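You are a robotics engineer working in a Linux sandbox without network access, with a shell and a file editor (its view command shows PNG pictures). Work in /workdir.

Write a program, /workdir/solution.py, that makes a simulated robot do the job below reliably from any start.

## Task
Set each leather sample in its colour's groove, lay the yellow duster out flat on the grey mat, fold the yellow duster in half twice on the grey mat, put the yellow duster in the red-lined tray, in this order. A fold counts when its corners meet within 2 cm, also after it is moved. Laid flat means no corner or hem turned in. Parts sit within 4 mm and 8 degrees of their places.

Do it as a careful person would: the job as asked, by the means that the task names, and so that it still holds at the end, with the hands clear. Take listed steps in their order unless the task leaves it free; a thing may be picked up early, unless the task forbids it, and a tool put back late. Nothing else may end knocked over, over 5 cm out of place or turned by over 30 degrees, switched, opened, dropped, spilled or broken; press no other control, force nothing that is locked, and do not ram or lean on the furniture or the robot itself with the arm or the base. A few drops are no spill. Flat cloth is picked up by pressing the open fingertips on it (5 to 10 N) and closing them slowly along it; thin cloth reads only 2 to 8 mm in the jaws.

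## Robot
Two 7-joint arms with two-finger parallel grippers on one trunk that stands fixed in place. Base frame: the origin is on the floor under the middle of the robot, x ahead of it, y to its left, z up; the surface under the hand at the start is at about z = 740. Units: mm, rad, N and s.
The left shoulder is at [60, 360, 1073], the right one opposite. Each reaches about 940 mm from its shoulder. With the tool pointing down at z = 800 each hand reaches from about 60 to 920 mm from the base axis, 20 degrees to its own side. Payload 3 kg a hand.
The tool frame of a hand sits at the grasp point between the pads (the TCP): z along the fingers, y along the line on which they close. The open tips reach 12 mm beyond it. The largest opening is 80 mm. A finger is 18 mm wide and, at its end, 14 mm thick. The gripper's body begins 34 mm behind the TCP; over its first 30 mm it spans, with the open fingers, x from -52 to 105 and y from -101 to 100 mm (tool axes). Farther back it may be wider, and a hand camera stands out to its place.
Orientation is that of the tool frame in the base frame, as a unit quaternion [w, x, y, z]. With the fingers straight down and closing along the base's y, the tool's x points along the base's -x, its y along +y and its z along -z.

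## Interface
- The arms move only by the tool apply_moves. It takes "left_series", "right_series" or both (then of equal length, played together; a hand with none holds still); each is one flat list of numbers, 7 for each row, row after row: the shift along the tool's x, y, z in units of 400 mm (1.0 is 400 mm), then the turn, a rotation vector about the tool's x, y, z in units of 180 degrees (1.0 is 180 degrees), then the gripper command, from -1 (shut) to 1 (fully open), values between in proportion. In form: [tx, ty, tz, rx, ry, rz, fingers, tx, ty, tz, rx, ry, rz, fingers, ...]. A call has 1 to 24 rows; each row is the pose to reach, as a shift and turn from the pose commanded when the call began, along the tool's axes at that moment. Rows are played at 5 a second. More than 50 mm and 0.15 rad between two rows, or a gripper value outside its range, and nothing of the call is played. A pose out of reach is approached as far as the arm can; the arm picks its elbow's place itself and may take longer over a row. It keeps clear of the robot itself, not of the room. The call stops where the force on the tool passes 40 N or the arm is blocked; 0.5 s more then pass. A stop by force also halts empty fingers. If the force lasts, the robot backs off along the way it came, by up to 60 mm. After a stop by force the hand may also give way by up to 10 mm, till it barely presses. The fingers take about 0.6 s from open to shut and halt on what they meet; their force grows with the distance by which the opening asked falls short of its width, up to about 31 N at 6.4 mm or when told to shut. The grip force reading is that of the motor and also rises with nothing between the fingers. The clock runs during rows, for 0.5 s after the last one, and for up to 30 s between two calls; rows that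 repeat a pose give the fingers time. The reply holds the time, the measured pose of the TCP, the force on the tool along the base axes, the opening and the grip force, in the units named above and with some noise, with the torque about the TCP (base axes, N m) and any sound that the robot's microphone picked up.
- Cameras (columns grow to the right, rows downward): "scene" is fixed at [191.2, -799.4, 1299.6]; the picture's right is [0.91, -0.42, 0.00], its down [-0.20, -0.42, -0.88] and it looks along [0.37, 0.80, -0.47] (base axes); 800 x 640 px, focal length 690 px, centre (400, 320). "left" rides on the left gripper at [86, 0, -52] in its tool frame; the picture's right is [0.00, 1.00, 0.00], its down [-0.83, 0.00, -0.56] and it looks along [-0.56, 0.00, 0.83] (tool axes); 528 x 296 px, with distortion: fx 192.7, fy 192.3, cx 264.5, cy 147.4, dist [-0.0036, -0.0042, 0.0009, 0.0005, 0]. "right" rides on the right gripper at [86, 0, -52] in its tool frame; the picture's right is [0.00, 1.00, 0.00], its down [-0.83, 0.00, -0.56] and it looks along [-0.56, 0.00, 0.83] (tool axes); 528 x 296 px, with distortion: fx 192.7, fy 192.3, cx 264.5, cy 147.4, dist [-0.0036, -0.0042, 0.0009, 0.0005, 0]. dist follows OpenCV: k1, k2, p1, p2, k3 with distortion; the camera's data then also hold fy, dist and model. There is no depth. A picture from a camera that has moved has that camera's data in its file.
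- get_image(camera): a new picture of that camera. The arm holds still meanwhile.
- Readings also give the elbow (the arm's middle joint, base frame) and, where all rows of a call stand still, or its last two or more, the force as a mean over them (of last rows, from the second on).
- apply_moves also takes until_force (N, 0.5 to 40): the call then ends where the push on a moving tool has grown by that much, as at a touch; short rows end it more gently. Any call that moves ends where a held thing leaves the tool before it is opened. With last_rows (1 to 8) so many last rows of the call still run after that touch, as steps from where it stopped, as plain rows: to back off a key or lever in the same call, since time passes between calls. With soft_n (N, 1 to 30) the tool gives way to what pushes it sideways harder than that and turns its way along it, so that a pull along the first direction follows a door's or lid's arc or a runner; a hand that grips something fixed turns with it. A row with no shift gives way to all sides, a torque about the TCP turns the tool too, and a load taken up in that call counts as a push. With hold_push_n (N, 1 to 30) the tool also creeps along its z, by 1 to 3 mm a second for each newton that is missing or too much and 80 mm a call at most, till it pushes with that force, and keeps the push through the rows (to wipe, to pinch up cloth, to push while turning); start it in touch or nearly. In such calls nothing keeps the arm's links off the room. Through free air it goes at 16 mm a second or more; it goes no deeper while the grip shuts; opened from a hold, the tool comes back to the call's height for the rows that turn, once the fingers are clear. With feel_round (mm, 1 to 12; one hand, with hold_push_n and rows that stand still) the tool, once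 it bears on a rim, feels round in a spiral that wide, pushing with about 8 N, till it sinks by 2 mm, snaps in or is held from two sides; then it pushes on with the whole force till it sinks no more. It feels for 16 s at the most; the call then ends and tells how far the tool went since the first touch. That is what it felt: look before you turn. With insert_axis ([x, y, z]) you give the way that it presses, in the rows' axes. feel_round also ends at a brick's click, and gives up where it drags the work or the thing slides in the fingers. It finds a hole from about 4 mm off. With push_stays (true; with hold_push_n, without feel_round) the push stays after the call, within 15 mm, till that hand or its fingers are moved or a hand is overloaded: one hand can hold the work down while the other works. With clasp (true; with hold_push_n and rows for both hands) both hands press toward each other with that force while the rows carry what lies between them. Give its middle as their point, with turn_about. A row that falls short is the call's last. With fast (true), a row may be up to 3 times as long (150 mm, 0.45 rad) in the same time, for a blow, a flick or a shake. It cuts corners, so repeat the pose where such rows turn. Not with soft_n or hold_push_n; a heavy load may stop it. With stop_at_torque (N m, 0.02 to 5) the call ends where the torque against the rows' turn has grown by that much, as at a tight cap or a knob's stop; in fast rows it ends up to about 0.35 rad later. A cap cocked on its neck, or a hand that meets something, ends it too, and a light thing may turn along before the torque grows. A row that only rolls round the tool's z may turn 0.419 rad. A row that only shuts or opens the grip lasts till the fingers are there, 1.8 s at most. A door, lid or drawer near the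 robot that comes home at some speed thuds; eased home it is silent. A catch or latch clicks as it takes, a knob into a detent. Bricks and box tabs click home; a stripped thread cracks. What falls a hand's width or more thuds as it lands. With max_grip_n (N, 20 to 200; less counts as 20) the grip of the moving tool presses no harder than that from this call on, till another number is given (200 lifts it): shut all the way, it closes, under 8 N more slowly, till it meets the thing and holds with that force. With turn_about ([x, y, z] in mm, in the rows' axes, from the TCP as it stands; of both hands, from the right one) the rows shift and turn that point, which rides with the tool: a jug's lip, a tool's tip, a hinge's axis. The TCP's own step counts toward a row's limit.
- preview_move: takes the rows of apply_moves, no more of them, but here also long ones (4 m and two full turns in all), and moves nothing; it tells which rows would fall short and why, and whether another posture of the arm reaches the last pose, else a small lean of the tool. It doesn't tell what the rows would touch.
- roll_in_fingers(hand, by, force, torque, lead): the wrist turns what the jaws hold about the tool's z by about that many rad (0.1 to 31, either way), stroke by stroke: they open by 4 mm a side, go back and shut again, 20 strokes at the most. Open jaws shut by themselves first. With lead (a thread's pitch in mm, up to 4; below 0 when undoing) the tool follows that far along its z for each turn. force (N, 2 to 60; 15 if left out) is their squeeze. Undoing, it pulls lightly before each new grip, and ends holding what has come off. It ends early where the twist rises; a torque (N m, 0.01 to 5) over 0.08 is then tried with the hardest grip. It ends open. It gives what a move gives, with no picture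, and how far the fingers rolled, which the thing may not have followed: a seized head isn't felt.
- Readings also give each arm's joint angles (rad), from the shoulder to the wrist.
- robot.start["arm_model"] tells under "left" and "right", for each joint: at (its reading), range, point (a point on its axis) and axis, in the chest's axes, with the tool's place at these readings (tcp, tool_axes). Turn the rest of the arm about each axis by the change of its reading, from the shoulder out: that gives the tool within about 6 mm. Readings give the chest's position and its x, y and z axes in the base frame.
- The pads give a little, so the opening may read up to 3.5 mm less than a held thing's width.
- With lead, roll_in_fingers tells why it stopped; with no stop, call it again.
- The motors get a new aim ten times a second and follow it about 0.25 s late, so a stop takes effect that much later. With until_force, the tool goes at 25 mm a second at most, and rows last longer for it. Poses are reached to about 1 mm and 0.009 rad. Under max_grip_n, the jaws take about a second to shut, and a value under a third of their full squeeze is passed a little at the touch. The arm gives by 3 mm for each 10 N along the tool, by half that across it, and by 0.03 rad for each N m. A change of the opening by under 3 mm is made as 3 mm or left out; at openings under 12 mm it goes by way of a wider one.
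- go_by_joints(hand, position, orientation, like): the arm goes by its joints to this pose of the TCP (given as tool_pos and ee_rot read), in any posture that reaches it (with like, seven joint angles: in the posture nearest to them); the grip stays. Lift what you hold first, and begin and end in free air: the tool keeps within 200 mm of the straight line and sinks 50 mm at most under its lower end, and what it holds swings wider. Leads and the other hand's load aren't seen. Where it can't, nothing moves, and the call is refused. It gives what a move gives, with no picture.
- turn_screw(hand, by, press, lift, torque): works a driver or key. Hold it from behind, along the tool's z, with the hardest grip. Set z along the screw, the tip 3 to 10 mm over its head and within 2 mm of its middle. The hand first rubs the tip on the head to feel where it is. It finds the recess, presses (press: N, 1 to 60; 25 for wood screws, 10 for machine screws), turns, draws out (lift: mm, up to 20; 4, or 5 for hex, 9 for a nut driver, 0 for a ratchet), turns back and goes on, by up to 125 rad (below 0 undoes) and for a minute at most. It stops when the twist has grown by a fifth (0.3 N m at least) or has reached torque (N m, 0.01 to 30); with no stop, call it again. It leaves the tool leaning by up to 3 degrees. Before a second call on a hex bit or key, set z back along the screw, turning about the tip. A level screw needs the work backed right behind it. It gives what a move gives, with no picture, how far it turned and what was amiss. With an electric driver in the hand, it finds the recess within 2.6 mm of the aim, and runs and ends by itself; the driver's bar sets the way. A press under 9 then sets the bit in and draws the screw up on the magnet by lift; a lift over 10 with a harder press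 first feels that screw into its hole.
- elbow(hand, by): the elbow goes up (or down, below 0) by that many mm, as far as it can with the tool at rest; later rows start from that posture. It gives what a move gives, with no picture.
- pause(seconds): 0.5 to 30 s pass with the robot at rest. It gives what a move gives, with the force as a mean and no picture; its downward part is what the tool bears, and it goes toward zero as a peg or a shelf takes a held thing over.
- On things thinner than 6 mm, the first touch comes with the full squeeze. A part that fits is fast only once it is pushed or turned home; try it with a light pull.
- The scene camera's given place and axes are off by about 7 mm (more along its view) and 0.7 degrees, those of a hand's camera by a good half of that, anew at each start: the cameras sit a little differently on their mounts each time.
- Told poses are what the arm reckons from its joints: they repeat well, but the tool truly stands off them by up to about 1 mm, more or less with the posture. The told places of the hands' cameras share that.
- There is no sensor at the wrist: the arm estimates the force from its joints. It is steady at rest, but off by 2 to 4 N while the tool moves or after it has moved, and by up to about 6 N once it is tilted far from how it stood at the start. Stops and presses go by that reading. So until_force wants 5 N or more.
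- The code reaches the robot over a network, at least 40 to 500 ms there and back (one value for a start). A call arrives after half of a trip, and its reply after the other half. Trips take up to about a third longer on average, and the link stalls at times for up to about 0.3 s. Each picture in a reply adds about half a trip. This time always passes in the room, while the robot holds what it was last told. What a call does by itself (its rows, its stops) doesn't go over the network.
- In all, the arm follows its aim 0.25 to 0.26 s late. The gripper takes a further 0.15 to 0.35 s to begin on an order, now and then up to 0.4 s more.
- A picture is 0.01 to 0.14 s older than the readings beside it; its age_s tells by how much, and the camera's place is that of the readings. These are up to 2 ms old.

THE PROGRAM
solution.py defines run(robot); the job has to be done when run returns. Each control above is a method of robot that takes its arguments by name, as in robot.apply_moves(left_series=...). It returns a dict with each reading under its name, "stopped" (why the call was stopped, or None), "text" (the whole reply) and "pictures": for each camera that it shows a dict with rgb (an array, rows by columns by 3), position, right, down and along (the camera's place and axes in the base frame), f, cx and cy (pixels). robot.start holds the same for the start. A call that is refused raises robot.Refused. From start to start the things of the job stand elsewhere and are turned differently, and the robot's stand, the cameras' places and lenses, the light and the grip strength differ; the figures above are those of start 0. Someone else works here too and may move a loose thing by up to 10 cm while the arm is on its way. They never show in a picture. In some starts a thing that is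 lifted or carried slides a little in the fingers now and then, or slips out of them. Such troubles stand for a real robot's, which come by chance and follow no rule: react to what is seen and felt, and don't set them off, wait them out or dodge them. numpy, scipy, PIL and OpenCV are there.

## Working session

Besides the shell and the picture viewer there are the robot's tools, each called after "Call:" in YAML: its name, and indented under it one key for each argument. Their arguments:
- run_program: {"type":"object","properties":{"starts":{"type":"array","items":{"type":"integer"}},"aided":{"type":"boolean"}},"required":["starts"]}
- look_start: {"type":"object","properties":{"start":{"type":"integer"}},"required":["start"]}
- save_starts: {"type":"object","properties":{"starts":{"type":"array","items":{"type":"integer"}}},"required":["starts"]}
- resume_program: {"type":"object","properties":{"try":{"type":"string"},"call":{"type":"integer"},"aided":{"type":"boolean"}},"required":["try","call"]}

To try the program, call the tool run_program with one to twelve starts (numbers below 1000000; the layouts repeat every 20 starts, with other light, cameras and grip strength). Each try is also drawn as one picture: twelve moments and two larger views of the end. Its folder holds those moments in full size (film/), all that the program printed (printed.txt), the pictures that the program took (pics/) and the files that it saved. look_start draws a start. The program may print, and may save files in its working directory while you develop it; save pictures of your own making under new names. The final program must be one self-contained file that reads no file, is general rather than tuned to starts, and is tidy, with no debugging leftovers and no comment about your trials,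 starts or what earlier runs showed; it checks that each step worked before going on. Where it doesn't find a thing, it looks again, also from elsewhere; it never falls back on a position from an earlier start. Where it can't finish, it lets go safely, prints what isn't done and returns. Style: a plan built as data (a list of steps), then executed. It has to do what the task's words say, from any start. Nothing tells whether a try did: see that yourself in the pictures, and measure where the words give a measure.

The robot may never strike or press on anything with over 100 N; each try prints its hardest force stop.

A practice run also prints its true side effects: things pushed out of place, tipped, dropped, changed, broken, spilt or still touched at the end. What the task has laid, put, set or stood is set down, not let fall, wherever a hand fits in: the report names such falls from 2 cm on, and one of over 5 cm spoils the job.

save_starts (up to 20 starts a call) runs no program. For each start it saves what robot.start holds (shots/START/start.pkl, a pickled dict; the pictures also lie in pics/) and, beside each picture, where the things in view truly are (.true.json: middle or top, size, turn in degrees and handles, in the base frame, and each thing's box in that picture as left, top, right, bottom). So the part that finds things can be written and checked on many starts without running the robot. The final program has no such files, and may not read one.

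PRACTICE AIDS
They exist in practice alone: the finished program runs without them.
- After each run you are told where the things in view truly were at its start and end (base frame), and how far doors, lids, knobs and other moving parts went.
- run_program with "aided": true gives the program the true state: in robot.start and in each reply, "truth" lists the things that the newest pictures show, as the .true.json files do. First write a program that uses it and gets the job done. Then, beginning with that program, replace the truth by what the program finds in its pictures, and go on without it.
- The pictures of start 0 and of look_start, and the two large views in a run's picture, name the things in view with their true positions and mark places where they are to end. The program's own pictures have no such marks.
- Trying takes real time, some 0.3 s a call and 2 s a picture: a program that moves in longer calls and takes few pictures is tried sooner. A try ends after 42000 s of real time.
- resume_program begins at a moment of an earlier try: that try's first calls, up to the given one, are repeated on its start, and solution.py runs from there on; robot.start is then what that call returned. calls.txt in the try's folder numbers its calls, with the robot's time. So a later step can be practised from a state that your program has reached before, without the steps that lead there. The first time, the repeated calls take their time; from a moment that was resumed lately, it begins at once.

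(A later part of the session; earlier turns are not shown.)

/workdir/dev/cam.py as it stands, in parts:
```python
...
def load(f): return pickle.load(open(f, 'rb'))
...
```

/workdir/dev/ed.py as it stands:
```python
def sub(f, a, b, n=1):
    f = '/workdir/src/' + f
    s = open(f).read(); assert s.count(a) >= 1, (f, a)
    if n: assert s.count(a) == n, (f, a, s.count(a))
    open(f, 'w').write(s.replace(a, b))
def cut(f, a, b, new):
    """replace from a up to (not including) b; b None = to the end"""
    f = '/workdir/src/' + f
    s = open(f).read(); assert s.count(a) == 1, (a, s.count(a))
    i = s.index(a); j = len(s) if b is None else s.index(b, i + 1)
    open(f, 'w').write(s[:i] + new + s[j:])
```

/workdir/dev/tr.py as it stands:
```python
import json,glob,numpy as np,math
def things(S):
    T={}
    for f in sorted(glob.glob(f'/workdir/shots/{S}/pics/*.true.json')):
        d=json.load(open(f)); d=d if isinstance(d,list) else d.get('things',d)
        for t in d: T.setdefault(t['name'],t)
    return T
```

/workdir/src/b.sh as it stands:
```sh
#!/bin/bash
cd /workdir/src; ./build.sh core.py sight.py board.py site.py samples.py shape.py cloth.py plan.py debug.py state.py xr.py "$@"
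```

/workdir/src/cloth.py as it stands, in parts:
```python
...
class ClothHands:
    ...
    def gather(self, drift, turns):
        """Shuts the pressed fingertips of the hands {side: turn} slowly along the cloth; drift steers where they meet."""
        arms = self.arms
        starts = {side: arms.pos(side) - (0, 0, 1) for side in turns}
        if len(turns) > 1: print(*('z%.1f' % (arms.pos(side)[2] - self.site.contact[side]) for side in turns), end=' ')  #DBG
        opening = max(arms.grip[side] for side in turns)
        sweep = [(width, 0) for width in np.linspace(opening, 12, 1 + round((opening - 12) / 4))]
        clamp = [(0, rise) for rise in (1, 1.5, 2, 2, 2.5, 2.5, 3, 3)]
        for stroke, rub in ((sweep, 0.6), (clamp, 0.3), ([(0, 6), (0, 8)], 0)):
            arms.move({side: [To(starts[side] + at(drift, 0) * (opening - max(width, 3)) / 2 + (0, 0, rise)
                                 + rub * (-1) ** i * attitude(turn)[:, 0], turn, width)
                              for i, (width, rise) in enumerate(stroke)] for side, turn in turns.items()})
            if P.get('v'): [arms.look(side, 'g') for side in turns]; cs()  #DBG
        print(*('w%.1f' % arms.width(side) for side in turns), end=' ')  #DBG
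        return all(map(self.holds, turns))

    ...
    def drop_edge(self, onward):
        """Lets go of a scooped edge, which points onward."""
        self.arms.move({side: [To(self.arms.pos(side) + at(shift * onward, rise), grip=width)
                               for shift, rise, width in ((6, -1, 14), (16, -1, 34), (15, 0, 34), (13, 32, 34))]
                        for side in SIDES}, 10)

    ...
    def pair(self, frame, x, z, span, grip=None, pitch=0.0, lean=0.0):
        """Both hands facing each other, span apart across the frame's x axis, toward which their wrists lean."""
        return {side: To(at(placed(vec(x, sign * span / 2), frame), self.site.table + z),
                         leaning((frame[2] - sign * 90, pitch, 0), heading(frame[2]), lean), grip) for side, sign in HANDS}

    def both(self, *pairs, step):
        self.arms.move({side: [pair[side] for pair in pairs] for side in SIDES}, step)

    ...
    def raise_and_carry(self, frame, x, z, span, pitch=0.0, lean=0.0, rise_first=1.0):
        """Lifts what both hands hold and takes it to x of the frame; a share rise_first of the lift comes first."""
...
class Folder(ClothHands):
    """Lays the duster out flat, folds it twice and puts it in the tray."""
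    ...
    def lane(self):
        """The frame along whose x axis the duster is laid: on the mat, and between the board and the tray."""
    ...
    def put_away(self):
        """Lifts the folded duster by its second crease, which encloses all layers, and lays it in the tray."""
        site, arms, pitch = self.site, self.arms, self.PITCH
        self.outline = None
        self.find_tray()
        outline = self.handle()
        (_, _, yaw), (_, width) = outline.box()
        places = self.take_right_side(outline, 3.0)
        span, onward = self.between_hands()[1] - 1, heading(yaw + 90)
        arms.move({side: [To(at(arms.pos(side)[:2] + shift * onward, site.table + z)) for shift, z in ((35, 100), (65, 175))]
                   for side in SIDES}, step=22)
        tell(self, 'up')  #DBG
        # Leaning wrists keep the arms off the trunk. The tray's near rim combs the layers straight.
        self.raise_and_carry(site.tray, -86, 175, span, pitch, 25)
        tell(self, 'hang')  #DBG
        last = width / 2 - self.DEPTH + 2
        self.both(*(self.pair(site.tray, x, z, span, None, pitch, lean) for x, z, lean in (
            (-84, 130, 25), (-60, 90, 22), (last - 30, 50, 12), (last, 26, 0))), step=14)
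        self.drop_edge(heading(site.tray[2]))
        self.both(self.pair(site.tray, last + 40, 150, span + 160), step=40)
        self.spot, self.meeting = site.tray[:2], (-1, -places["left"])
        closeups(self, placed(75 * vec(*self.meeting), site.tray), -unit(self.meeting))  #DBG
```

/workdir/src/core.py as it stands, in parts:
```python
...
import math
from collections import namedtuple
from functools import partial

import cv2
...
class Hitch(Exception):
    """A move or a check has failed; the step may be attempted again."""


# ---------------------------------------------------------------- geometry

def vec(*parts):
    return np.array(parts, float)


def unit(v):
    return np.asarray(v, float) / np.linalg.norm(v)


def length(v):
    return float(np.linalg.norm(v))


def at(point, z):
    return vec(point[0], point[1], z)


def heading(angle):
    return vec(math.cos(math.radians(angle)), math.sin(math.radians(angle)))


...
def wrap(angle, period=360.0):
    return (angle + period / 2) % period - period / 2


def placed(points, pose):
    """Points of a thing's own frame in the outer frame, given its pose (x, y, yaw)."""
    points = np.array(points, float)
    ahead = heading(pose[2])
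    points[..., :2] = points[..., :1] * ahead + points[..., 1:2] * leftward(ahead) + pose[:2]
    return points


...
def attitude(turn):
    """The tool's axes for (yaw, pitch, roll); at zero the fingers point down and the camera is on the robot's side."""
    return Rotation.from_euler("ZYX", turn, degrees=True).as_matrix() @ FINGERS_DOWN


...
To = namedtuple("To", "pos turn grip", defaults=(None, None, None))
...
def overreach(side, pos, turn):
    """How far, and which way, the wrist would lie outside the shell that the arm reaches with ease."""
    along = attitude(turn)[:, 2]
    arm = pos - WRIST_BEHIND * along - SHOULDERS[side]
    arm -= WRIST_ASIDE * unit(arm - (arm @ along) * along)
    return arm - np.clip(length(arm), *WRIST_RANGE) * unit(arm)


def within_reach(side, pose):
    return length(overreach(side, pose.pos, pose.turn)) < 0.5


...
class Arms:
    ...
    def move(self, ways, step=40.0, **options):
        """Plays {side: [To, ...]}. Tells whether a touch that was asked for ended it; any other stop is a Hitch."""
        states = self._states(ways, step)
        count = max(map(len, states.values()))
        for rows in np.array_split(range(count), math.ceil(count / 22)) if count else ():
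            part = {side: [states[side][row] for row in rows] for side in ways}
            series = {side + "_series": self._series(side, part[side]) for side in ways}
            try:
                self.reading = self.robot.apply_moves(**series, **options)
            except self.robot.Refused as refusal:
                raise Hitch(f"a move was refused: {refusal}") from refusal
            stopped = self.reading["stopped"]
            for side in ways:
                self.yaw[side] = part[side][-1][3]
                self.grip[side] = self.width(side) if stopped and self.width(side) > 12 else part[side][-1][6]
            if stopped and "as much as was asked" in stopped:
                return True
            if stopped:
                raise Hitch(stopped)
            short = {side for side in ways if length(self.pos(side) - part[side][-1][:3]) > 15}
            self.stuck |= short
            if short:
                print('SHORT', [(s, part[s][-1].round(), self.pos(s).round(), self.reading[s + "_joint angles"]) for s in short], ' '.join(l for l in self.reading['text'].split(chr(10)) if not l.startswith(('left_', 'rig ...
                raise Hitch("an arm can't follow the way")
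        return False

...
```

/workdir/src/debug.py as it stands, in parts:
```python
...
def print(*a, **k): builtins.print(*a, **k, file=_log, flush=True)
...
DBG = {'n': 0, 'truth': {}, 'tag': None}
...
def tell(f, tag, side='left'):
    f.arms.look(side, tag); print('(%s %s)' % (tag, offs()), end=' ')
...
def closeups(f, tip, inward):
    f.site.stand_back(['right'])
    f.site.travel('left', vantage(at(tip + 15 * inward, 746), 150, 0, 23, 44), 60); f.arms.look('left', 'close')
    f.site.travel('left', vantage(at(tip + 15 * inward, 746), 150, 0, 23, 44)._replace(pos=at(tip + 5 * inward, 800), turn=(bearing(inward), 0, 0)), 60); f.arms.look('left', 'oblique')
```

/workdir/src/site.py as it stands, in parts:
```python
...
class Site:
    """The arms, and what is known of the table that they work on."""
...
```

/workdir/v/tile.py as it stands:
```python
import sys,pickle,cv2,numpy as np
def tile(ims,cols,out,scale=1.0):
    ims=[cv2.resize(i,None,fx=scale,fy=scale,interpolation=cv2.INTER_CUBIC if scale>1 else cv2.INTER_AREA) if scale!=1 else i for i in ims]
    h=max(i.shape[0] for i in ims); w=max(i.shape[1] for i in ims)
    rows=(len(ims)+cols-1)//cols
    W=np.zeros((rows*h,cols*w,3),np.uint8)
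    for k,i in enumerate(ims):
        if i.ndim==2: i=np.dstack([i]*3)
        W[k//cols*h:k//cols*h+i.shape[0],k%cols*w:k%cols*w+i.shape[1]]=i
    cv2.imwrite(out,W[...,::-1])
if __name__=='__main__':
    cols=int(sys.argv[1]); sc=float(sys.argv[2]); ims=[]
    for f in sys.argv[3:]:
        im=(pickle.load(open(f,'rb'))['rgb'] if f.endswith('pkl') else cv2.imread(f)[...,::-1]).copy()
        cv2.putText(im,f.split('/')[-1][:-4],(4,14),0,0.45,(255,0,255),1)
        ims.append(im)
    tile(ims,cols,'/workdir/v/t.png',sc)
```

```bash
cd /workdir/src && cat debug.py xr.py x10.py x18.py x22.py x2.py build.sh ../l.sh; cat ../dev/cal.py; cat ../dev/sv.py; ls ../dev
```

```text
# ---------------------------------------------------------------- DEBUG
import pickle, sys, base64, traceback, time as _time
_T0 = _time.time()
np.set_printoptions(precision=2, suppress=True, linewidth=200)
import builtins
_log = open('log.txt', 'w')
def print(*a, **k): builtins.print(*a, **k, file=_log, flush=True)
_look, _move = Arms.look, Arms.move
DBG = {'n': 0, 'truth': {}, 'tag': None}
def _note(r):
    for t in (r.get('truth') or []): DBG['truth'][t['name']] = t
def look(self, side, tag=None):
    r = self.robot.get_image(camera=side); _note(r)
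    p = r['pictures'][side]; d = dict(p)
    d['reading'] = {k: v for k, v in self.reading.items() if k not in ('pictures', 'text', 'truth')}
    d['truth'] = r.get('truth'); d['mount'] = self.mount[side]; d['gain'] = self.gain[side]; d['side'] = side; d['grip'] = self.grip[side]
    f = sys._getframe(1)
    while f.f_code.co_name in ('lies_flat', 'look_from', 'look_down', 'survey', 'glance', 'seen', 'handle'): f = f.f_back
    name = '%03d_%s_%s' % (DBG['n'], side[0], tag or f.f_code.co_name.strip('<>')); DBG['n'] += 1
    pickle.dump(d, open(name + '.pkl', 'wb'))
    v = View(p, self.mount[side], self.gain[side]); v.name = name
    return v
def move(self, ways, *a, **k):
    try:
        r = _move(self, ways, *a, **k)
        return r
    except Hitch as e:
        f = sys._getframe(1); st = []
        while f and len(st) < 4: st.append(f'{f.f_code.co_name}:{f.f_lineno}'); f = f.f_back
        print('STOP', self.reading['time_s'], st, str(e)[:110]); raise
    finally:
        _note(self.reading)
Arms.look, Arms.move = look, move
def T(name):
    for k, t in DBG['truth'].items():
        if k.startswith(name): return t
NAMES = ('tan', 'black', 'red l', 'teal', 'brown', 'silver', 'pink')
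def tpose(n):
    t = T(NAMES[n]); return t and np.r_[placed(vec(-4.1, 0), vec(*t['centre'][:2], t['yaw'])), t['yaw']]
def dbg_board():
    B = T('grooved'); bp = vec(*B['centre'][:2], B['yaw'])
    for n in range(7):
        t = T(NAMES[n])
        if t: print(NAMES[n][:3], (local(tpose(n), bp) - (GROOVE_APEXES[n], 0)).round(1), wrap(t['yaw'] - B['yaw']), t['tilt'], t['foot_top_z'][1] - B['foot_top_z'][1], end=' | ')
    print()
def ckpt(tag, *objs):
    a = objs[0].arms; a.wait()
    skip = ('arms', 'site', 'robot', 'reading', 'sorter')
    st = [{k: (('Board', tuple(v)) if isinstance(v, Board) else v) for k, v in vars(o).items() if k not in skip} for o in (a,) + objs]
    pickle.dump({'t': a.reading['time_s'], 'st': st, 'pos': np.r_[a.pos('left'), a.pos('right')], 'only': False}, open(f'ck_{tag}.state', 'wb'))
def restore(blob, *objs):
    a = objs[0].arms; a.wait()
    for c in pickle.loads(base64.b64decode(blob)):
        if length(c['pos'] - np.r_[a.pos('left'), a.pos('right')]) < 1.0 or c['only']:
            for o, s in zip((a,) + objs, c['st']):
                for k, v in s.items(): setattr(o, k, Board(*v[1]) if isinstance(v, tuple) and len(v) and isinstance(v[0], str) and v[0] == 'Board' else v)
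            return
def dbg_corner(tip):
    c = np.array(T('yellow')['own_corners']); d = np.linalg.norm(c[:, :2] - tip, axis=1)
    return '#%d:%.0f' % (d.argmin(), d.min())
def offs():
    c = np.array(T('yellow')['own_corners']); o = DBG.get('order')
    if o is None: return ''
    B2, T2, T1, B1 = c[o]; f = lambda v: '%d,%d,%d' % tuple(v)
    if length(B1 - B2) > 150: return 'T2 %s T1 %s' % (f(T2 - B2), f(T1 - B1))
    return 'T2 %s T1 %s B1 %s max %.0f' % (f(T2 - B2), f(T1 - B2), f(B1 - B2), np.linalg.norm(c[:, None] - c, axis=-1).max())
def tell(f, tag, side='left'):
    f.arms.look(side, tag); print('(%s %s)' % (tag, offs()), end=' ')
def dbg_cloth(f, o=None):
    t = T('yellow'); c = np.array(t['own_corners'])
    if t['lies_open'] > 0.9: DBG['order'] = [int(np.argmax(c[:, :2] @ d)) for d in ((1, 1), (-1, 1), (-1, -1), (1, -1))]
    s = '[%d' % (DBG['n'] - 1)
    if o is not None:
        s += ' %.2f' % o.cover
        if o.cover > 0.94 or f.folds: s += ' %dx%d %s d%.0f f%s' % (*o.box()[1], 'r%d' % o.inner_edges() if f.folds else 'k%.0f' % o.skew(), o.dent(), ','.join('%.0f' % k.flaw for k in o.box_corners().values()))
    if f.folds: s += ' ' + offs()
    print(s + ']', end=' ')
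def quick(robot):
    _note(robot.start)
    site = Site(robot); fo = Folder(site)
    site.stand_back(); site.arms.go('left', vantage(vec(540, 100, 740), 470, 0, grip=44)); v = site.arms.look('left')
    m = T('grey mat'); site.mat = vec(*m['top'][:2], wrap(m['yaw'], 90)); site.contact = {'left': 754.1, 'right': 754.1}
    site.arms.gain['left'] = grey_gain(v, site.mat, 742)
    B = T('grooved'); site.board = vec(*B['centre'][:2], B['yaw']); t = T('red-lined'); site.tray = vec(*t['centre'][:2], wrap(t['yaw'], 90))
    return site, fo
def scene(a, tag):
    r = a.robot.get_image(camera='scene'); _note(r); cv2.imwrite('sc_%s.png' % tag, np.asarray(r['pictures']['scene']['rgb'])[..., ::-1])
    c = np.array(T('yellow')['own_corners']); s = [x for x in SIDES if a.grip[x] < 8]
def closeups(f, tip, inward):
    f.site.stand_back(['right'])
    f.site.travel('left', vantage(at(tip + 15 * inward, 746), 150, 0, 23, 44), 60); f.arms.look('left', 'close')
    f.site.travel('left', vantage(at(tip + 15 * inward, 746), 150, 0, 23, 44)._replace(pos=at(tip + 5 * inward, 800), turn=(bearing(inward), 0, 0)), 60); f.arms.look('left', 'oblique')
def resume(robot, folds):
    _note(robot.start)
    site = Site(robot); fo = Folder(site); a = site.arms
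    f = np.array(robot.get_image(camera='scene')['pictures']['scene']['position'])
    CAL = min(CALS, key=lambda c: length(c['f'] - f))
    for s in SIDES: a.mount[s], a.gain[s] = map(np.array, CAL[s])
    DBG['truth'].update(CAL['truth']); a.look('left')
    m = T('grey mat'); site.mat = vec(*m['top'][:2], wrap(m['yaw'], 90)); site.contact = dict(CAL['contact']); site.calibrated = True
    B = T('grooved'); site.board = vec(*B['centre'][:2], B['yaw']); t = T('red-lined'); site.tray = vec(*t['centre'][:2], wrap(t['yaw'], 90))
    DBG['order'] = ([None] + [o for t, o in CAL['order'] if t <= robot.start['time_s']])[-1]
    fo.folds = folds; fo.spot = np.array(T('yellow')['own_corners']).mean(0)[:2]
    return site, fo, a
def snap(fo, tag, side='left'):
    fo.arms.look(side, tag); dbg_cloth(fo); scene(fo.arms, tag)
def gaps():
    c = np.array(T('yellow')['own_corners']); return sorted(round(length(c[i] - c[j])) for i, j in ((0, 3), (1, 2), (0, 1), (2, 3), (0, 2), (1, 3)))
def rel():
    c = np.array(T('yellow')['own_corners']); print('   rel', (c - c.mean(0)).round().astype(int).tolist())
def snap(fo, tag, side='left', sc=False):
    fo.arms.look(side, tag); print(tag, end=' '); dbg_cloth(fo)
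    if sc: scene(fo.arms, tag)
def cs(): print('   ', str(np.array(T('yellow')['own_corners']).astype(int).tolist()).replace(', ', ' '))
P = {}
def run(robot):
  try:
    _note(robot.start); pickle.dump(robot.start['pictures']['scene']['position'], open('scene.pos', 'wb'))
    site = Site(robot); fo = Folder(site); so = Sorter(site)
    plan = build_plan(site, so, fo)
    execute(plan[:1])
    B = T('grooved'); site.board = vec(*B['centre'][:2], B['yaw'])
    for cycle in range(1):
        print(execute([s._replace(attempts=n) for s, n in zip(plan[8:12], (9, 2, 2, 1))])[:1] and 'UNDONE', site.arms.reading['time_s'])
  except Exception as e: print(traceback.format_exc()[-400:])
  print(round(_time.time() - _T0))
def run(robot):
  try:
    site, fo, a = resume(robot, 1)
    fo.fold_second(); fo.seen()
    fo.put_away(); fo.seen()
  except Exception as e: print(traceback.format_exc()[-300:])
def info(fo, tag, side='left'):
    a = fo.arms; a.look(side, tag); scene(a, tag); t = T('yellow'); c = np.array(t['own_corners'])[DBG['order']]
    print(tag, 'y', c[:, 1], 'z', c[:, 2] - 742, 'box', np.sort(np.array(t['corners'])[:, 1]), 'top', t['top_z'] - 742, 'tips', [(a.tips(s) - (0, 0, 742)).round()[1:] for s in SIDES])
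def run(robot):
  try:
    site, self, arms = resume(robot, 1); outline = self.handle()
    corners, yaw = outline.box_corners(), outline.box()[0][2]
    ahead, onward = heading(yaw), heading(yaw + 90)
    (near, sign), (far, _) = HANDS if outline.middle[1] < 0 else HANDS[::-1]
    places, turns = {near: -1, far: 1}, {near: (yaw, -16, 0), far: (yaw + sign * 180, -16, 0)}
    starts, ends = ({side: corners[x, y].tip - (19 * x + 1) * ahead for side, x in places.items()} for y in (-1, 1))
    print(starts, ends)
    beside = {side: 70 * places[side] * ahead + 80 * sign * onward for side, sign in HANDS}
    arms.move({side: [To(site.clear_of_leaflet(at(starts[side] + beside[side], site.table + 130)), turns[side], 44),
                      To(at(starts[side] + 30 * x * ahead, site.table + 90)),
                      To(at(starts[side] + 4 * x * ahead + 14 * onward, site.table + 40))] for side, x in places.items()})
    info(self, 'a')
    self.scoop({side: (starts[side], turns[side]) for side in SIDES}, -onward, 2.2)
    info(self, 'b')
    starts = {side: arms.tips(side) for side in SIDES}
    ends = {side: at(ends[side] - self.DEPTH * onward - 2 * ahead, site.table + 13) for side in SIDES}
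    for k in range(15, 181, 30):
        arms.move({side: [tips_to(starts[side] + (ends[side] - starts[side]) * (1 - x) / 2 + (0, 0, 88 * z), turns[side])
                      for x, z in map(heading, (k, k + 15))] for side in SIDES}, step=20)
        info(self, 'k%d' % (k + 15))
    self.drop_edge(onward); info(self, 'open')
  except Exception as e: print(traceback.format_exc()[-300:])
def run(robot):
    _note(robot.start)
    site = Site(robot); so = Sorter(site)
    site.get_bearings(); print('mat err', site.mat[:2] - T('grey mat')['top'][:2], site.table)
    for n in range(14):
        if so.seated(7): break
        try: so.set_next()
        except Hitch as e:
            print('HITCH', e); so.let_go()
        ckpt(f's{n}', site, so)
    dbg_board()
    print(site.arms.reading['time_s'], _time.time() - _T0)
    site.arms.move({s: site.aside(s) for s in SIDES}); ckpt('done', site, so)
#!/bin/bash
cd /workdir/src; cat "$@" > ../solution.py; python3 -m py_compile ../solution.py && echo built
#!/bin/bash
cd /workdir; date; for r in $(ls runs | tail -${1:-1}); do echo "== $r"; grep -v "^$" runs/$r/log.txt | sed 's/untwist \[[^]]*\] \[[^]]*\] None/U/' | cut -c1-${W:-900}; echo; done
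# usage: cal.py RUN... -> src/state.py with the calibration and truth of these runs, keyed by the poses at their pictures
from L import *
import re
out=[]
for run in sys.argv[1:]:
    ds=pk(run,'*'); o={}; tr={}
    for d in ds:
        o[d['side']]=(d['mount'].tolist(),d['gain'].tolist())
        for t in d.get('truth') or []:
            if t['name'][:4] in ('grey','groo','red-','samp'): tr[t['name']]=t
    txt=open(f'/workdir/runs/{run}/log.txt').read()
    o['contact']={s:float(re.search(s+r' \[[^\]]*\] (7\d\d\.\d)',txt).group(1)) for s in SIDES}
    o['truth']=tr; o['f']=list(map(float,pickle.load(open(f'/workdir/runs/{run}/scene.pos','rb')))); print(run,o['f']); o['order']=[(d['reading']['time_s'],[int(np.argmax(np.array(t['own_corners'])[:,:2]@q)) for q in ((1,1),(-1,1),(-1,-1),(1,-1))]) for d in ds for t in [tget(d,'yellow')] if t and t['lies_open']>0.9]; out.append(o)
open('/workdir/src/state.py','w').write('CALS = %r\n'%out)
# usage: sv.py COLS RUN:n,n ... -> middle crops of hand pictures
from L import *
a=[]
for arg in sys.argv[2:]:
    run,ns=arg.split(':')
    for n in ns.split(','):
        for d in pk(run,'%03d_*'%int(n) if n.isdigit() else '*_'+n):
            im=np.asarray(d['rgb'])[0:250,104:424].copy(); cv2.putText(im,run[9:]+':'+d['file'].split('/')[-1][:-4],(2,12),0,0.42,(255,60,255),1); a.append(im)
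show(a,int(sys.argv[1]))
L.py
M031.pkl
build.sh
cal.py
cam.py
cn.py
col.pkl
e1.py
e10.py
e11.py
e12.py
e13.py
e14.py
e15.py
e16.py
e17.py
e18.py
e19.py
e2.py
e20.py
e21.py
e22.py
e3.py
e4.py
e5.py
e6.py
e7.py
e8.py
e9.py
ed.py
hs.sh
hv.py
hz.py
lay.py
lib0.py
pg.py
pv.py
rg.py
rs.py
sc.py
sv.py
t1.py
t10.py
t11.py
t12.py
t13.py
t14.py
t15.py
t16.py
t17.py
t18.py
t19.py
t2.py
t20.py
t21.py
t22.py
t23.py
t24.py
t25.py
t26.py
t27.py
t28.py
t29.py
t3.py
t30.py
t31.py
t32.py
t33.py
t34.py
t35.py
t4.py
t5.py
t6.py
t7.py
t8.py
t9.py
tr.py
zz.py
```

```bash
cd /workdir/dev && cat L.py | head -60; cat t33.py; cat ed.py
```

```text
import sys, glob, pickle, numpy as np, cv2, time
np.set_printoptions(precision=2, suppress=True, linewidth=170)
sys.path.insert(0,'/workdir/v'); sys.path.insert(0,'/workdir/dev')
from tile import tile
from tr import things
import os
for m in ('core','sight','board','site','samples','shape','cloth'):
    f=f'/workdir/src/{m}.py'
    if os.path.exists(f): exec(compile(open(f).read(),f,'exec'),globals())
def pk(run,pat): return [pickle.load(open(f,'rb'))|{'file':f} for f in sorted(glob.glob(f'/workdir/runs/{run}/{pat}.pkl'))]
def tget(d,name):
    for t in d.get('truth') or []:
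        if t['name'].startswith(name): return t
def show(ims,cols,scale=1): tile([np.clip(i,0,255).astype(np.uint8) for i in ims],cols,'/workdir/v/t.png',scale)
from L import *
import json
class S: pass
for s in range(20):
    th={t['name']:t for t in json.load(open(f'/workdir/shots/{s}/pics/000_scene.true.json'))['things']}
    site=Site.__new__(Site); site.arms=None; site.table=740
    m=th['grey mat']; site.mat=vec(*m['top'][:2],wrap(m['yaw'],90)); B=th['grooved sample board']; site.board=vec(*B['centre'][:2],B['yaw']); t=th['red-lined tray']; site.tray=vec(*t['centre'][:2],wrap(t['yaw'],90))
    f=Folder(site); l=f.lane(); e=f.crease_place(l)
    far='right' if l[1]<0 else 'left'; y=l[1]+113 if l[1]<0 else l[1]-143
    print(s,site.mat,l[1],e,l[0]+e,far,round(math.hypot(length(vec(l[0]+e+58,y)-SHOULDERS[far][:2])-88,110)))
def sub(f, a, b, n=1):
    f = '/workdir/src/' + f
    s = open(f).read(); assert s.count(a) >= 1, (f, a)
    if n: assert s.count(a) == n, (f, a, s.count(a))
    open(f, 'w').write(s.replace(a, b))
def cut(f, a, b, new):
    """replace from a up to (not including) b; b None = to the end"""
    f = '/workdir/src/' + f
    s = open(f).read(); assert s.count(a) == 1, (a, s.count(a))
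    i = s.index(a); j = len(s) if b is None else s.index(b, i + 1)
    open(f, 'w').write(s[:i] + new + s[j:])
```

```bash
cd /workdir/src && cat samples.py
```

```text
# ---------------------------------------------------------------- the samples

Hold = namedtuple("Hold", "pose drop")     # a held sample's pose in the hand's level frame; its underside below the TCP


class Sorter:
    """Sets the samples in their grooves, with the right hand."""

    HAND = "right"
    SEARCH_SPOTS = ((-70, -290), (140, -290), (130, -60), (-70, -60), (140, -480), (-70, -480), (30, 120))
    BITE = 4.0          # the fingertips' height over a held sample's underside
    CARRY = 62.0        # the TCP's height over the table while a sample is carried
    OPENING = 16.0
    USUAL_LEAN, MOST_LEAN = 12, 20

    def __init__(self, site):
        self.site, self.arms = site, site.arms
        self.board = None
        self.dots = None
        self.loose = []     # where loose samples were last seen
        self.vain = []      # where a close look has shown no sample
        self.stray = None   # the pose of a sample that lies on top of the board
        self.filled = set()
        self.pressed = set()    # the filled grooves whose samples have been felt to lie deep enough
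        self.sure = False   # whether the board has been checked since a sample was last handled

    @property
    def empty(self):
        return [number for number in range(len(GROOVE_APEXES)) if number not in self.filled]

    def look_from(self, pose):
        self.site.travel(self.HAND, pose, self.CARRY)
        return self.arms.look(self.HAND)

    def hand_yaw(self, sample_yaw):
        """The hand's yaw for taking a sample, such that the wrist is at ease when it is over the grooves."""
        at_board = 30 + wrap(self.board.pose[2] + 60, 180)
        return yaw_facing(self.HAND, heading(at_board + sample_yaw - self.board.pose[2]))

    # ---- the board

    def view_board(self, board):
        """Looks down on the board at its supposed pose. Returns the view, or None if the board isn't there."""
        view = self.look_from(vantage(at(board.pose, board.top), 210, 30 + wrap(board.pose[2] + 60, 180)))
        rough = spot_board(view, self.site.table, board.pose)
        if rough is None or length((rough.pose - board.pose)[:2]) > 30:
            return None
        board = board._replace(pose=rough.pose)
        if self.empty:
            board = fit_board(view, board, self.empty, 1.5 * len(self.empty))
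        if board is None:
            return None
        self.board, self.site.board = board, board.pose
        return view

    def find_board(self):
        """Finds the board, where it was last seen or by looking round, and returns a view of it from above."""
        view = self.board and self.view_board(self.board)
        for spot in self.SEARCH_SPOTS:
            if view is None:
                rough = spot_board(self.look_from(vantage(self.site.point(*spot), 340, 0)), self.site.table)
                view = rough and self.view_board(rough)
        if view is None:
            raise Hitch("the grooved board is not found")
        return view

    def check_board(self):
        """Reads the dots' colours, and sees which grooves hold their samples and whether one lies on the wood."""
        view = self.find_board()
        if self.dots is None:
            self.dots = self.board.dot_tones(view)
        for number, (dot, contents) in enumerate(zip(self.dots, self.board.groove_tones(view))):
            if tone_gap(dot, GROOVE_TONE) > 0.3:
                there = np.all(tone_gap(contents, dot) < tone_gap(contents, GROOVE_TONE))
                self.filled = self.filled | {number} if there else self.filled - {number}
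        self.stray = spot_stray(view, self.board)
        if self.stray is not None:
            self.filled -= {number for number in self.filled
                            if length((self.board.groove(number)[0] - self.stray)[:2]) < 12}
        self.pressed &= self.filled
        self.sure = True
        print('check', sorted(self.filled), 'stray %.2f' % spot_stray.info)  #DBG

    def seated(self, count):
        return self.sure and self.stray is None and len(self.pressed) >= count

    def still_seated(self):
        self.site.stand_back(["left"])
        self.check_board()
        return self.seated(len(GROOVE_APEXES))

    # ---- finding a sample

    def is_loose(self, sample):
        off_board = square_distance(local(sample.pose, self.board.pose), BOARD_HALF_SIZE) > 3
        least = 0.6 if on_mat(sample.pose, self.site.mat) < 0 else 0.75
        return off_board and sample.quality > least and min(faded_gap(sample.tone, dot) for dot in self.dots) < 0.25

    def find_samples(self):
        """Looks round till as many loose samples are seen as there are empty grooves."""
        site, seen = self.site, []
        for count, spot in enumerate(self.SEARCH_SPOTS, 1):
            view = self.look_from(vantage(site.point(*spot), 340, 0))
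            if site.leaflet is None:
                site.leaflet = spot_leaflet(view, site.mat, site.table)
            seen += [sample for sample in spot_samples(view, site.mat, site.table, view.eye, 640)
                     if self.is_loose(sample) and all(length((sample.pose - pose)[:2]) > 25 for pose in self.vain)]
            seen.sort(key=lambda sample: -sample.quality)
            seen = [one for i, one in enumerate(seen)
                    if all(length((one.pose - other.pose)[:2]) > 15 for other in seen[:i])]
            if len(seen) >= len(self.empty) and count > 1:
                break
        self.loose = [sample.pose for sample in seen[:len(self.empty)]]
        print('seen', len(seen), count, site.leaflet)  #DBG
        if not self.loose:
            self.vain = []
            raise Hitch("no loose sample is found")

    def room(self, grasp):
        """How far the hand would stay from the leaflet at this grasp; none if the arm can't reach it."""
        feasible = -100 < grasp.turn[0] < 195 and within_reach(self.HAND, grasp)
        return self.site.clearance(grasp.pos, grasp.turn) if feasible else -math.inf

    def close_look(self, pose):
        """Measures the sample last seen at the pose, from straight over it. Returns it and its groove's number."""
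        site = self.site
        for _ in range(3):
            yaw = 45 + wrap(pose[2] + 45, 180)
            if -100 < self.hand_yaw(pose[2]) < 195:
                yaw = self.hand_yaw(pose[2])
            over = site.clear_of_leaflet(at(pose[:2] + 12 * heading(yaw), site.table + 85))
            view = self.look_from(To(over, (yaw, 0, 0), self.OPENING))
            sample = fit_sample(view, pose, site.mat, site.table)
            if not (sample and self.is_loose(sample)):
                near = filter(self.is_loose, spot_samples(view, site.mat, site.table, pose, 360))
                sample = min(near, key=lambda sample: length((sample.pose - pose)[:2]), default=None)
            if sample is None:
                break
            pose, change = sample.pose, sample.pose - pose
            if length(change[:2]) < 12 and abs(wrap(change[2])) < 12:
                self.loose = [other for other in self.loose if length((other - pose)[:2]) > 15]
                return pose, int(np.argmin(tone_gap(sample.tone, self.dots)))
        self.vain.append(pose)
        raise Hitch("a sample is not where it was seen")

    def rake(self, pose):
        """Draws a sample a little away from the leaflet with the shut fingertips, but never against the mat's edge."""
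        site, arms, hand = self.site, self.arms, self.HAND
        spine = placed(arc_points(np.linspace(-1, 1, 44) * SAMPLE_HALF_LENGTH), pose)
        back = -heading(site.leaflet[2])
        pull = min(12 - self.room(self.roomiest_grasp(pose, self.USUAL_LEAN)), 28)
        while pull > 4 and on_mat(spine + pull * back, site.mat).min() < 12:
            pull -= 2
        if pull <= 4:
            return False
        spine = local(spine, site.leaflet)
        hooks = [vec(spine[np.abs(spine[:, 1] - y) < 17, 0].max() + 14, y) for y in spine[:, 1]]
        hook = min(hooks, key=lambda hook: 10 * max(hook[0] + 7, 0) + abs(hook[1] - spine[:, 1].mean()))
        hook[0] = min(hook[0], -9)
        turn = (site.leaflet[2], -11, 0)
        start = at(placed(hook, site.leaflet), site.table + 4) - TIP * attitude(turn)[:, 2]
        site.travel(hand, To(start + (0, 0, 16), turn, 0), self.CARRY)
        arms.go(hand, To(start), step=3, until_force=6)
        arms.go(hand, To(arms.pos(hand) + at((pull + 2) * back, 0)), step=4, until_force=12)
        print('rake', hook, pull, arms.pos(hand) - start)  #DBG
        arms.go(hand, To(arms.pos(hand) - at(2 * back, -20)))
        return True

    def fetch(self, pose):
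        """Moves a sample that can't be taken as its groove needs it to the mat. Returns where to look for it."""
        if self.room(self.roomiest_grasp(pose, self.USUAL_LEAN)) < 2 and self.rake(pose):
            return pose
        grasps = [self.roomiest_grasp(pose, lean) for lean in range(self.MOST_LEAN + 1)]
        grasp = next((grasp for grasp in grasps if self.room(grasp) > 2), grasps[-1])
        if self.room(grasp) < -5:
            raise Hitch("a sample lies too close to the leaflet")
        print('fetch', grasp.turn, self.room(grasp), end=' ')  #DBG
        self.take(grasp)
        yaw = 30 if abs(wrap(grasp.turn[0] - self.hand_yaw(pose[2]))) < 90 else -60
        return np.r_[self.set_on_mat((yaw, grasp.turn[1], 0)), pose[2] + yaw - grasp.turn[0]]

    def next_sample(self):
        """The pose of a loose sample that the upright hand can take, and its groove's number."""
        if not self.loose:
            self.find_samples()
        self.loose.sort(key=lambda pose: (min(self.room(self.grasp(pose)), 15), -length((pose - self.board.pose)[:2])))
        pose = self.loose.pop()
        for _ in range(6):
            pose, number = self.close_look(pose)
            if self.room(self.grasp(pose)) > 6:
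                return pose, number
            pose = self.fetch(pose)
        raise Hitch("a sample can't be brought into the open")

    # ---- picking up

    def grasp(self, pose):
        site = self.site
        height = ground_under(pose, site.mat, site.table) + self.BITE + TIP
        return To(at(pose, height), (self.hand_yaw(pose[2]), 0, 0), self.OPENING)

    def roomiest_grasp(self, pose, lean):
        """The better of the two grasps of a sample with the hand leaning away from the leaflet."""
        site, grasps = self.site, []
        away = vec(-1, 0) if site.leaflet is None else -heading(site.leaflet[2])
        shoulder = at(pose, ground_under(pose, site.mat, site.table) + 0.75 * SAMPLE_HEIGHT)
        for offset in (90, -90):
            turn = leaning((yaw_facing(self.HAND, heading(pose[2] + offset)), 0, 0), away, lean)
            axes = attitude(turn)
            tips = shoulder + np.array([(x, y, 0) for x in (-9, 9) for y in (-18, 18)]) @ axes.T
            ground = site.table + MAT_THICKNESS * (on_mat(tips, site.mat) < 2)
            depth = min(np.min(tips[:, 2] - ground) - 0.4, 0.75 * SAMPLE_HEIGHT - self.BITE)
            grasps.append(To(shoulder + (depth - TIP) * axes[:, 2], turn, 13))
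        return max(grasps, key=lambda grasp: min(self.room(grasp), 20) - abs(grasp.turn[0] - 45) / 100)

    def take(self, grasp):
        """Lowers the open fingers to the grasp, or as far as they go, shuts them and lifts what they hold."""
        site, arms, hand = self.site, self.arms, self.HAND
        above = grasp.pos - 14 * attitude(grasp.turn)[:, 2]
        site.travel(hand, grasp._replace(pos=above), self.CARRY)
        arms.go(hand, grasp, step=4, until_force=7)
        short = arms.pos(hand)[2] - grasp.pos[2]
        self.sure = False
        arms.go(hand, To(grip=4), To(grip=0))
        print('took %.1f' % short, arms.width(hand), end=' ')  #DBG
        if not 1.5 < arms.width(hand) < 12:
            raise Hitch("the fingers did not close on the sample")
        lifted = at(above, site.table + self.CARRY)
        arms.go(hand, To(above), To(lifted), To(site.clear_of_leaflet(lifted)), step=20)
        return short

    def pick(self, pose):
        """Takes a sample by its middle, and measures how it sits in the fingers."""
        site, arms, hand = self.site, self.arms, self.HAND
        grasp = self.grasp(pose)
        drop = TIP + self.BITE + self.take(grasp)
        frame = np.r_[arms.pos(hand)[:2], arms.turn(hand)[0]]

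        def posed(change):
            yaw = frame[2] + wrap(pose[2] - grasp.turn[0]) + math.degrees(change[0] / ARC_RADIUS)
            grip = frame[:2] + change[1] * leftward(heading(frame[2]))
            return np.r_[grip - placed(arc_points(change[0]), vec(0, 0, yaw)), yaw]

        seen = fit_outline(arms.look(hand), site.mat, site.table, arms.pos(hand)[2] - drop, posed, 2)
        held = seen.pose if seen and seen.quality > 0.6 else posed(np.zeros(2))
        # A shift of a millimetre or two may as well be the picture's error; a larger one is a slip.
        held -= (held - posed(np.zeros(2))) * np.clip((4 - length((held - frame)[:2])) / 4, 0, 0.45)
        hold = Hold(np.r_[local(held, frame), held[2] - frame[2]], drop)
        print('hold', hold.pose.round(1), '%.1f' % drop, seen and round(seen.quality, 2), end=' ')  #DBG
        return hold

    def take_off_board(self, pose):
        """Moves a sample that lies badly on the board to the mat, where it can be taken properly."""
        turn = (45 + wrap(pose[2] + 45, 180), 0, 0)
        self.take(To(at(pose, self.board.top + TIP + 1.5), turn, 14))
        self.loose.append(np.r_[self.set_on_mat(turn), pose[2]])

    # ---- setting down

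    def over_groove(self, number, hold, height, aside=0.0):
        """The hand's pose that has the held sample's underside at that height over the top of its groove."""
        groove, top = self.board.groove(number)
        yaw = yaw_facing(self.HAND, heading(groove[2] - hold.pose[2]))
        spot = placed(vec(aside, 0), groove) - placed(hold.pose[:2], vec(0, 0, yaw))
        return To(at(spot, top + height + hold.drop), (yaw, 0, 0))

    def aim(self, number, hold):
        """Holds the sample beside its groove and measures the board from there; False if the board has moved."""
        view = self.look_from(self.over_groove(number, hold, 14, aside=11))
        rough = spot_board(view, self.site.table, self.board.pose)
        board = rough and np.array_equal(rough.pose, self.board.pose) and fit_board(view, self.board, self.empty, 1.0)
        print('aim %.2f' % spot_board.info, board and (board.pose - self.board.pose).round(1), *fit_board.info, end=' ')  #DBG
        self.board = board or self.board
        return bool(board)

    def insert(self, number, hold):
        arms, hand = self.arms, self.HAND
        if not self.aim(number, hold):
            self.find_board()
            self.aim(number, hold)
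        home = self.over_groove(number, hold, TIP + 1.2 - hold.drop)
        arms.go(hand, self.over_groove(number, hold, 8), self.over_groove(number, hold, 3))
        arms.go(hand, home, step=2, until_force=5)
        print('short %.1f' % (arms.pos(hand)[2] - home.pos[2]), 'w', arms.width(hand), end=' ')  #DBG
        if arms.pos(hand)[2] > home.pos[2] + 2.2 or arms.width(hand) < 1.5:
            raise Hitch("the sample did not go into its groove")
        self.release()
        self.filled.add(number)

    def release(self):
        here = self.arms.pos(self.HAND)
        self.arms.go(self.HAND, To(here + (0, 0, 0.5), grip=12), To(here + (0, 0, 20)))

    def set_on_mat(self, turn):
        """Sets the held sample on a free spot of the mat, and returns that spot."""
        site, arms, hand = self.site, self.arms, self.HAND
        spots = [site.point(x, y) for x in (60, 0, 120) for y in (-60, 0, 60)]
        others = self.loose + [self.board.pose]
        spot = max(spots, key=lambda spot: min(min(length(spot[:2] - other[:2]) for other in others), 170))
        site.travel(hand, To(spot + (0, 0, TIP + 16), turn), self.CARRY)
        arms.go(hand, To(spot + (0, 0, TIP + 2)), step=2, until_force=5)
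        self.release()
        return spot[:2]

    def let_go(self):
        """Sets down on the mat whatever the hand holds, and leaves the hand open in free air."""
        site, arms, hand = self.site, self.arms, self.HAND
        if arms.grip[hand] < 8 and 1.5 < arms.width(hand) < 14:
            self.set_on_mat((arms.turn(hand)[0], 0, 0))
            self.loose = []
        here = arms.pos(hand)
        arms.go(hand, To(at(here, max(here[2], site.table + self.CARRY)), grip=self.OPENING))

    def press_home(self, number):
        """Presses on both ends of a sample in its groove. Tells whether it then lies at its proper depth."""
        site, arms, hand = self.site, self.arms, self.HAND
        groove, top = self.board.groove(number)
        spot, turn = placed(vec(4.5, 0), groove), (45 + wrap(groove[2] - 45, 180), 0, 0)
        level = top + SAMPLE_HEIGHT - GROOVE_DEPTH + TIP
        site.travel(hand, To(at(spot, level + 10), turn, 50), BOARD_HEIGHT + 28)
        for _ in range(2):
            felt = arms.touch(hand, spot, turn, level - 2.5, level + 8)
            print('%.1f' % (felt[2] - level), end=' ')  #DBG
            if felt[2] < level + 2.8:
                break
            shifts = [placed(vec(x, y), vec(0, 0, groove[2])) for x, y in ((0, 2), (0, -2), (1.5, 0), (-1.5, 0), (0, 0))]
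            arms.go(hand, *(To(felt + at(shift, -1)) for shift in shifts), To(at(spot, level + 10)), step=2)
            self.sure = False
        arms.go(hand, To(at(spot, level + 12)))
        return felt[2] < level + 2.8

    def set_next(self):
        """Sets one more sample in its groove, and checks it by touch and by sight."""
        if not self.sure:
            self.check_board()
        if self.stray is not None:
            self.take_off_board(self.stray)
        elif self.empty and self.filled == self.pressed:
            pose, number = self.next_sample()
            print(NAMES[number][:3], 't %.0f' % self.arms.reading['time_s'], end=' ')  #DBG
            self.filled.discard(number)
            self.pressed.discard(number)
            self.insert(number, self.pick(pose))
        for number in self.filled - self.pressed:
            if self.press_home(number):
                self.pressed.add(number)
            else:
                self.take_off_board(self.board.groove(number)[0])
        self.check_board()
```

```bash
cd /workdir/dev && cat > t36.py <<'E'
from L import *
import json
for s in range(20):
    th={t['name']:t for t in json.load(open(f'/workdir/shots/{s}/pics/000_scene.true.json'))['things']}
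    site=Site.__new__(Site); site.arms=None; site.table=740
    m=th['grey mat']; site.mat=vec(*m['top'][:2],wrap(m['yaw'],90)); B=th['grooved sample board']; site.board=vec(*B['centre'][:2],B['yaw']); t=th['red-lined tray']; site.tray=vec(*t['centre'][:2],wrap(t['yaw'],90))
    f=Folder(site)
    def o(x,z,lean): return [round(length(overreach(sd,p.pos,p.turn))) for sd,p in f.pair(site.tray,x,z,110,None,-16,lean).items()]
    print(s,site.tray.round(), round(f.lane()[1]), 'far', [o(135,175,l) for l in (0,-12,-24)], 'near', [o(-40,26,l) for l in (0,12)], [o(-130,175,l) for l in (0,25)])
print([k for k in th])
E
python3 t36.py
```

```text
0 [435. 366.  -2.] 48 far [[0, 0], [0, 0], [0, 0]] near [[0, 0], [0, 0]] [[29, 0], [0, 0]]
1 [470. 390.   0.] 48 far [[0, 43], [0, 20], [0, 1]] near [[0, 0], [0, 0]] [[0, 0], [0, 0]]
2 [435. 311.  -2.] 33 far [[0, 0], [0, 0], [0, 0]] near [[0, 0], [0, 0]] [[49, 0], [0, 0]]
3 [484. 319.   2.] 8 far [[0, 6], [0, 0], [0, 0]] near [[0, 0], [0, 0]] [[11, 0], [0, 0]]
4 [435. 183.   0.] -112 far [[0, 0], [0, 0], [0, 0]] near [[0, 0], [0, 0]] [[57, 0], [0, 0]]
5 [486. 311.   2.] 50 far [[0, 2], [0, 0], [0, 0]] near [[0, 0], [0, 0]] [[11, 0], [0, 0]]
6 [387. 206.  -1.] -53 far [[0, 0], [0, 0], [0, 0]] near [[0, 0], [0, 0]] [[105, 0], [15, 0]]
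7 [377. 334.  -1.] 8 far [[0, 0], [0, 0], [0, 0]] near [[0, 0], [0, 0]] [[95, 0], [7, 0]]
8 [532. 339.  -1.] 65 far [[0, 45], [0, 20], [0, 0]] near [[0, 0], [0, 0]] [[0, 0], [0, 0]]
9 [387. 308.  -1.] 8 far [[0, 0], [0, 0], [0, 0]] near [[0, 0], [0, 0]] [[96, 0], [6, 0]]
10 [368. 325.   0.] 8 far [[0, 0], [0, 0], [0, 0]] near [[10, 0], [0, 0]] [[108, 0], [21, 0]]
11 [418. 291.   0.] -32 far [[0, 0], [0, 0], [0, 0]] near [[0, 0], [0, 0]] [[75, 0], [0, 0]]
12 [373. 380.   4.] 115 far [[0, 0], [0, 0], [0, 0]] near [[0, 0], [0, 0]] [[88, 0], [4, 0]]
13 [369. 273.  -4.] -1 far [[0, 0], [0, 0], [0, 0]] near [[10, 0], [0, 0]] [[114, 0], [23, 0]]
14 [478. 209.  -1.] -72 far [[0, 0], [0, 0], [0, 0]] near [[0, 0], [0, 0]] [[18, 0], [0, 0]]
15 [480. 243.   0.] -72 far [[0, 0], [0, 0], [0, 0]] near [[0, 0], [0, 0]] [[20, 0], [0, 0]]
16 [476. 278.  -7.] -32 far [[0, 0], [0, 0], [0, 0]] near [[0, 0], [0, 0]] [[5, 0], [0, 0]]
17 [481. 327.   5.] 63 far [[0, 19], [0, 0], [0, 0]] near [[0, 0], [0, 0]] [[20, 0], [0, 0]]
18 [477. 287.   1.] -32 far [[0, 0], [0, 0], [0, 0]] near [[0, 0], [0, 0]] [[22, 0], [0, 0]]
19 [439. 370.   0.] 48 far [[0, 8], [0, 0], [0, 0]] near [[0, 0], [0, 0]] [[29, 0], [0, 0]]
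['grooved sample board', 'tan leather sample', 'black leather sample', 'red leather sample', 'teal leather sample', 'brown studded leather sample', 'silver glitter leather sample', 'pink glitter leather sample', 'yellow duster', 'grey mat', 'cloth tray', 'red-lined tray', 'sample leaflet', 'folded teal t-shirt']
```

```bash
cd /workdir && grep -h -o "STOP [^]]*\] .*" runs/09[5-9]*/log.txt runs/10*/log.txt | cut -c1-220 | tail -30; ls runs | tail -8; ls runs/102*/ | head -30; tail -5 runs/102*/calls.txt | cut -c1-200
```

```text
STOP 23.1 ['run:1981', '<module>:75', '_run_code:88', '_run_module_as_main:203'] stopped in row 22 (left hand): the arm was blocked (arm near the other arm); the commanded pose is now the mea
STOP 38.3 ['run:1982', '<module>:75', '_run_code:88', '_run_module_as_main:203'] stopped in row 12 (left hand): the arm was blocked (arm near the other arm); the commanded pose is now the mea
STOP 49.4 ['run:1982', '<module>:75', '_run_code:88', '_run_module_as_main:203'] stopped in row 12 (left hand): the arm was blocked (arm near the other arm); the commanded pose is now the mea
STOP 59.9 ['run:1982', '<module>:75', '_run_code:88', '_run_module_as_main:203'] stopped in row 13 (left hand): the arm was blocked (arm near the other arm); the commanded pose is now the mea
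STOP 69.2 ['run:1982', '<module>:75', '_run_code:88', '_run_module_as_main:203'] stopped in row 6 (left hand): the arm was blocked (arm near the other arm); the commanded pose is now the meas
STOP 79.2 ['run:1982', '<module>:75', '_run_code:88', '_run_module_as_main:203'] stopped in row 6 (left hand): the arm was blocked (arm near the other arm); the commanded pose is now the meas
STOP 87.0 ['run:1982', '<module>:75', '_run_code:88', '_run_module_as_main:203'] stopped in row 2 (left hand): the arm was blocked (arm near the other arm); the commanded pose is now the meas
STOP 93.6 ['run:1982', '<module>:75', '_run_code:88', '_run_module_as_main:203'] stopped in row 15 (left hand): the arm was blocked (arm near the other arm); the commanded pose is now the mea
STOP 385.8 ['fold_second:1777', 'run:2012', '<module>:75', '_run_code:88'] stopped in row 15 (left hand): the arm was blocked (arm near the other arm); the commanded pose is now the mea
STOP 42.6 ['go:291', 'get_bearings:785', 'execute:1901', 'run:2038'] an arm can't follow the way
STOP 89.2 ['go:291', 'get_bearings:785', 'execute:1901', 'run:2038'] an arm can't follow the way
STOP 135.6 ['go:291', 'get_bearings:785', 'execute:1901', 'run:2038'] an arm can't follow the way
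STOP 182.5 ['go:291', 'get_bearings:785', 'execute:1901', 'run:2038'] an arm can't follow the way
STOP 543.3 ['gather:1452', 'scoop:1469', 'put_away:1842', 'execute:1901'] stopped in row 9 (right hand): the held thing left the tool; the commanded pose is now the measured one
STOP 401.9 ['go:291', 'travel:836', 'press:1440', 'tidy:1830'] stopped in row 2 (left hand): the force on the tool passed its limit at 71 N (the readings are from after the 
STOP 125.5 ['both:1522', 'hang_and_lay:1668', 'open_up:1644', 'spread:1735'] stopped in row 21 (left hand): the held thing left the tool; the commanded pose is now the measured one
STOP 188.1 ['hang_and_lay:1665', 'open_up:1644', 'spread:1735', 'execute:1901'] stopped in row 9 (left hand): the held thing left the tool; the commanded pose is now the measured one
STOP 38.6 ['go:291', 'get_bearings:785', 'execute:1901', 'run:2038'] an arm can't follow the way
STOP 172.5 ['hang_and_lay:1665', 'open_up:1644', 'spread:1735', 'execute:1901'] stopped in row 7 (right hand): the held thing left the tool; the commanded pose is now the measured one
STOP 239.7 ['hang_and_lay:1665', 'open_up:1644', 'spread:1735', 'execute:1901'] stopped in row 16 (right hand): the held thing left the tool; the commanded pose is now the measured one
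099_start13
099_start16
099_start17
099_start3
099_start8
100_start16
101_start16
102_start16
000_l_resume.pkl
001_l_fold_second.pkl
002_l_fold_second.pkl
003_l_open.pkl
004_l_tidy.pkl
005_l_close.pkl
006_l_oblique.pkl
007_l_run.pkl
008_l_find_tray.pkl
009_l_find_tray.pkl
010_l_put_away.pkl
011_l_up.pkl
012_l_hang.pkl
013_l_close.pkl
014_l_oblique.pkl
015_l_run.pkl
calls.txt
film
film.png
log.txt
pics
printed.txt
solution.py
253 519.5 s apply_moves
254 521.9 s go_by_joints
255 522.7 s apply_moves
256 525.5 s apply_moves
257 525.6 s get_image
```

```bash
cd /workdir/src && PYTHONPATH=../dev python3 - <<'E'
from ed import *
sub('core.py','''    """A move or a check has failed; the step may be attempted again."""
''','''    """A move or a check has failed; the step may be attempted again."""


class Slip(Hitch):
    """The fingers have lost what they held."""
''')
sub('core.py','''                raise Hitch(stopped)
''','''                raise (Slip if "left the tool" in stopped else Hitch)(stopped)
''')
sub('core.py','from collections import namedtuple\n','from collections import namedtuple\nfrom contextlib import suppress\n')
sub('cloth.py','''            arms.move({side: [To(starts[side] + at(drift, 0) * (opening - max(width, 3)) / 2 + (0, 0, rise)
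                                 + rub * (-1) ** i * attitude(turn)[:, 0], turn, width)
                              for i, (width, rise) in enumerate(stroke)] for side, turn in turns.items()})
''','''            with suppress(Slip):
                arms.move({side: [To(starts[side] + at(drift, 0) * (opening - max(width, 3)) / 2 + (0, 0, rise)
                                     + rub * (-1) ** i * attitude(turn)[:, 0], turn, width)
                                  for i, (width, rise) in enumerate(stroke)] for side, turn in turns.items()})
''')
cut('cloth.py','        # Leaning wrists keep the arms off the trunk.',None,'''        # It is let down behind the tray and drawn in over the far rim, which combs the layers straight.
        lean = next((lean for lean in range(0, -24, -4) if all(
            within_reach(*pose) for pose in self.pair(site.tray, 135, 135, span, None, pitch, lean).items())), -24)
        self.raise_and_carry(site.tray, 135, 175, span, pitch, lean)
        tell(self, 'hang')  #DBG
        last = self.DEPTH - 2 - width / 2
        self.both(*(self.pair(site.tray, x, z, span, None, pitch, lean * max(x, 0) / 135) for x, z in (
            (135, 140), (80, 120), (30, 85), (last + 30, 50), (last, 26))), step=14)
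        tell(self, 'down')  #DBG
        self.drop_edge(-heading(site.tray[2]))
        self.both(self.pair(site.tray, last - 10, 80, span, pitch=pitch), self.pair(site.tray, 0, 150, span + 160), step=40)
        self.spot, self.meeting = site.tray[:2], (1, -places["left"])
        closeups(self, placed(75 * vec(*self.meeting), site.tray), -unit(self.meeting))  #DBG
''')
E
./b.sh x18.py
```

```text
built
```

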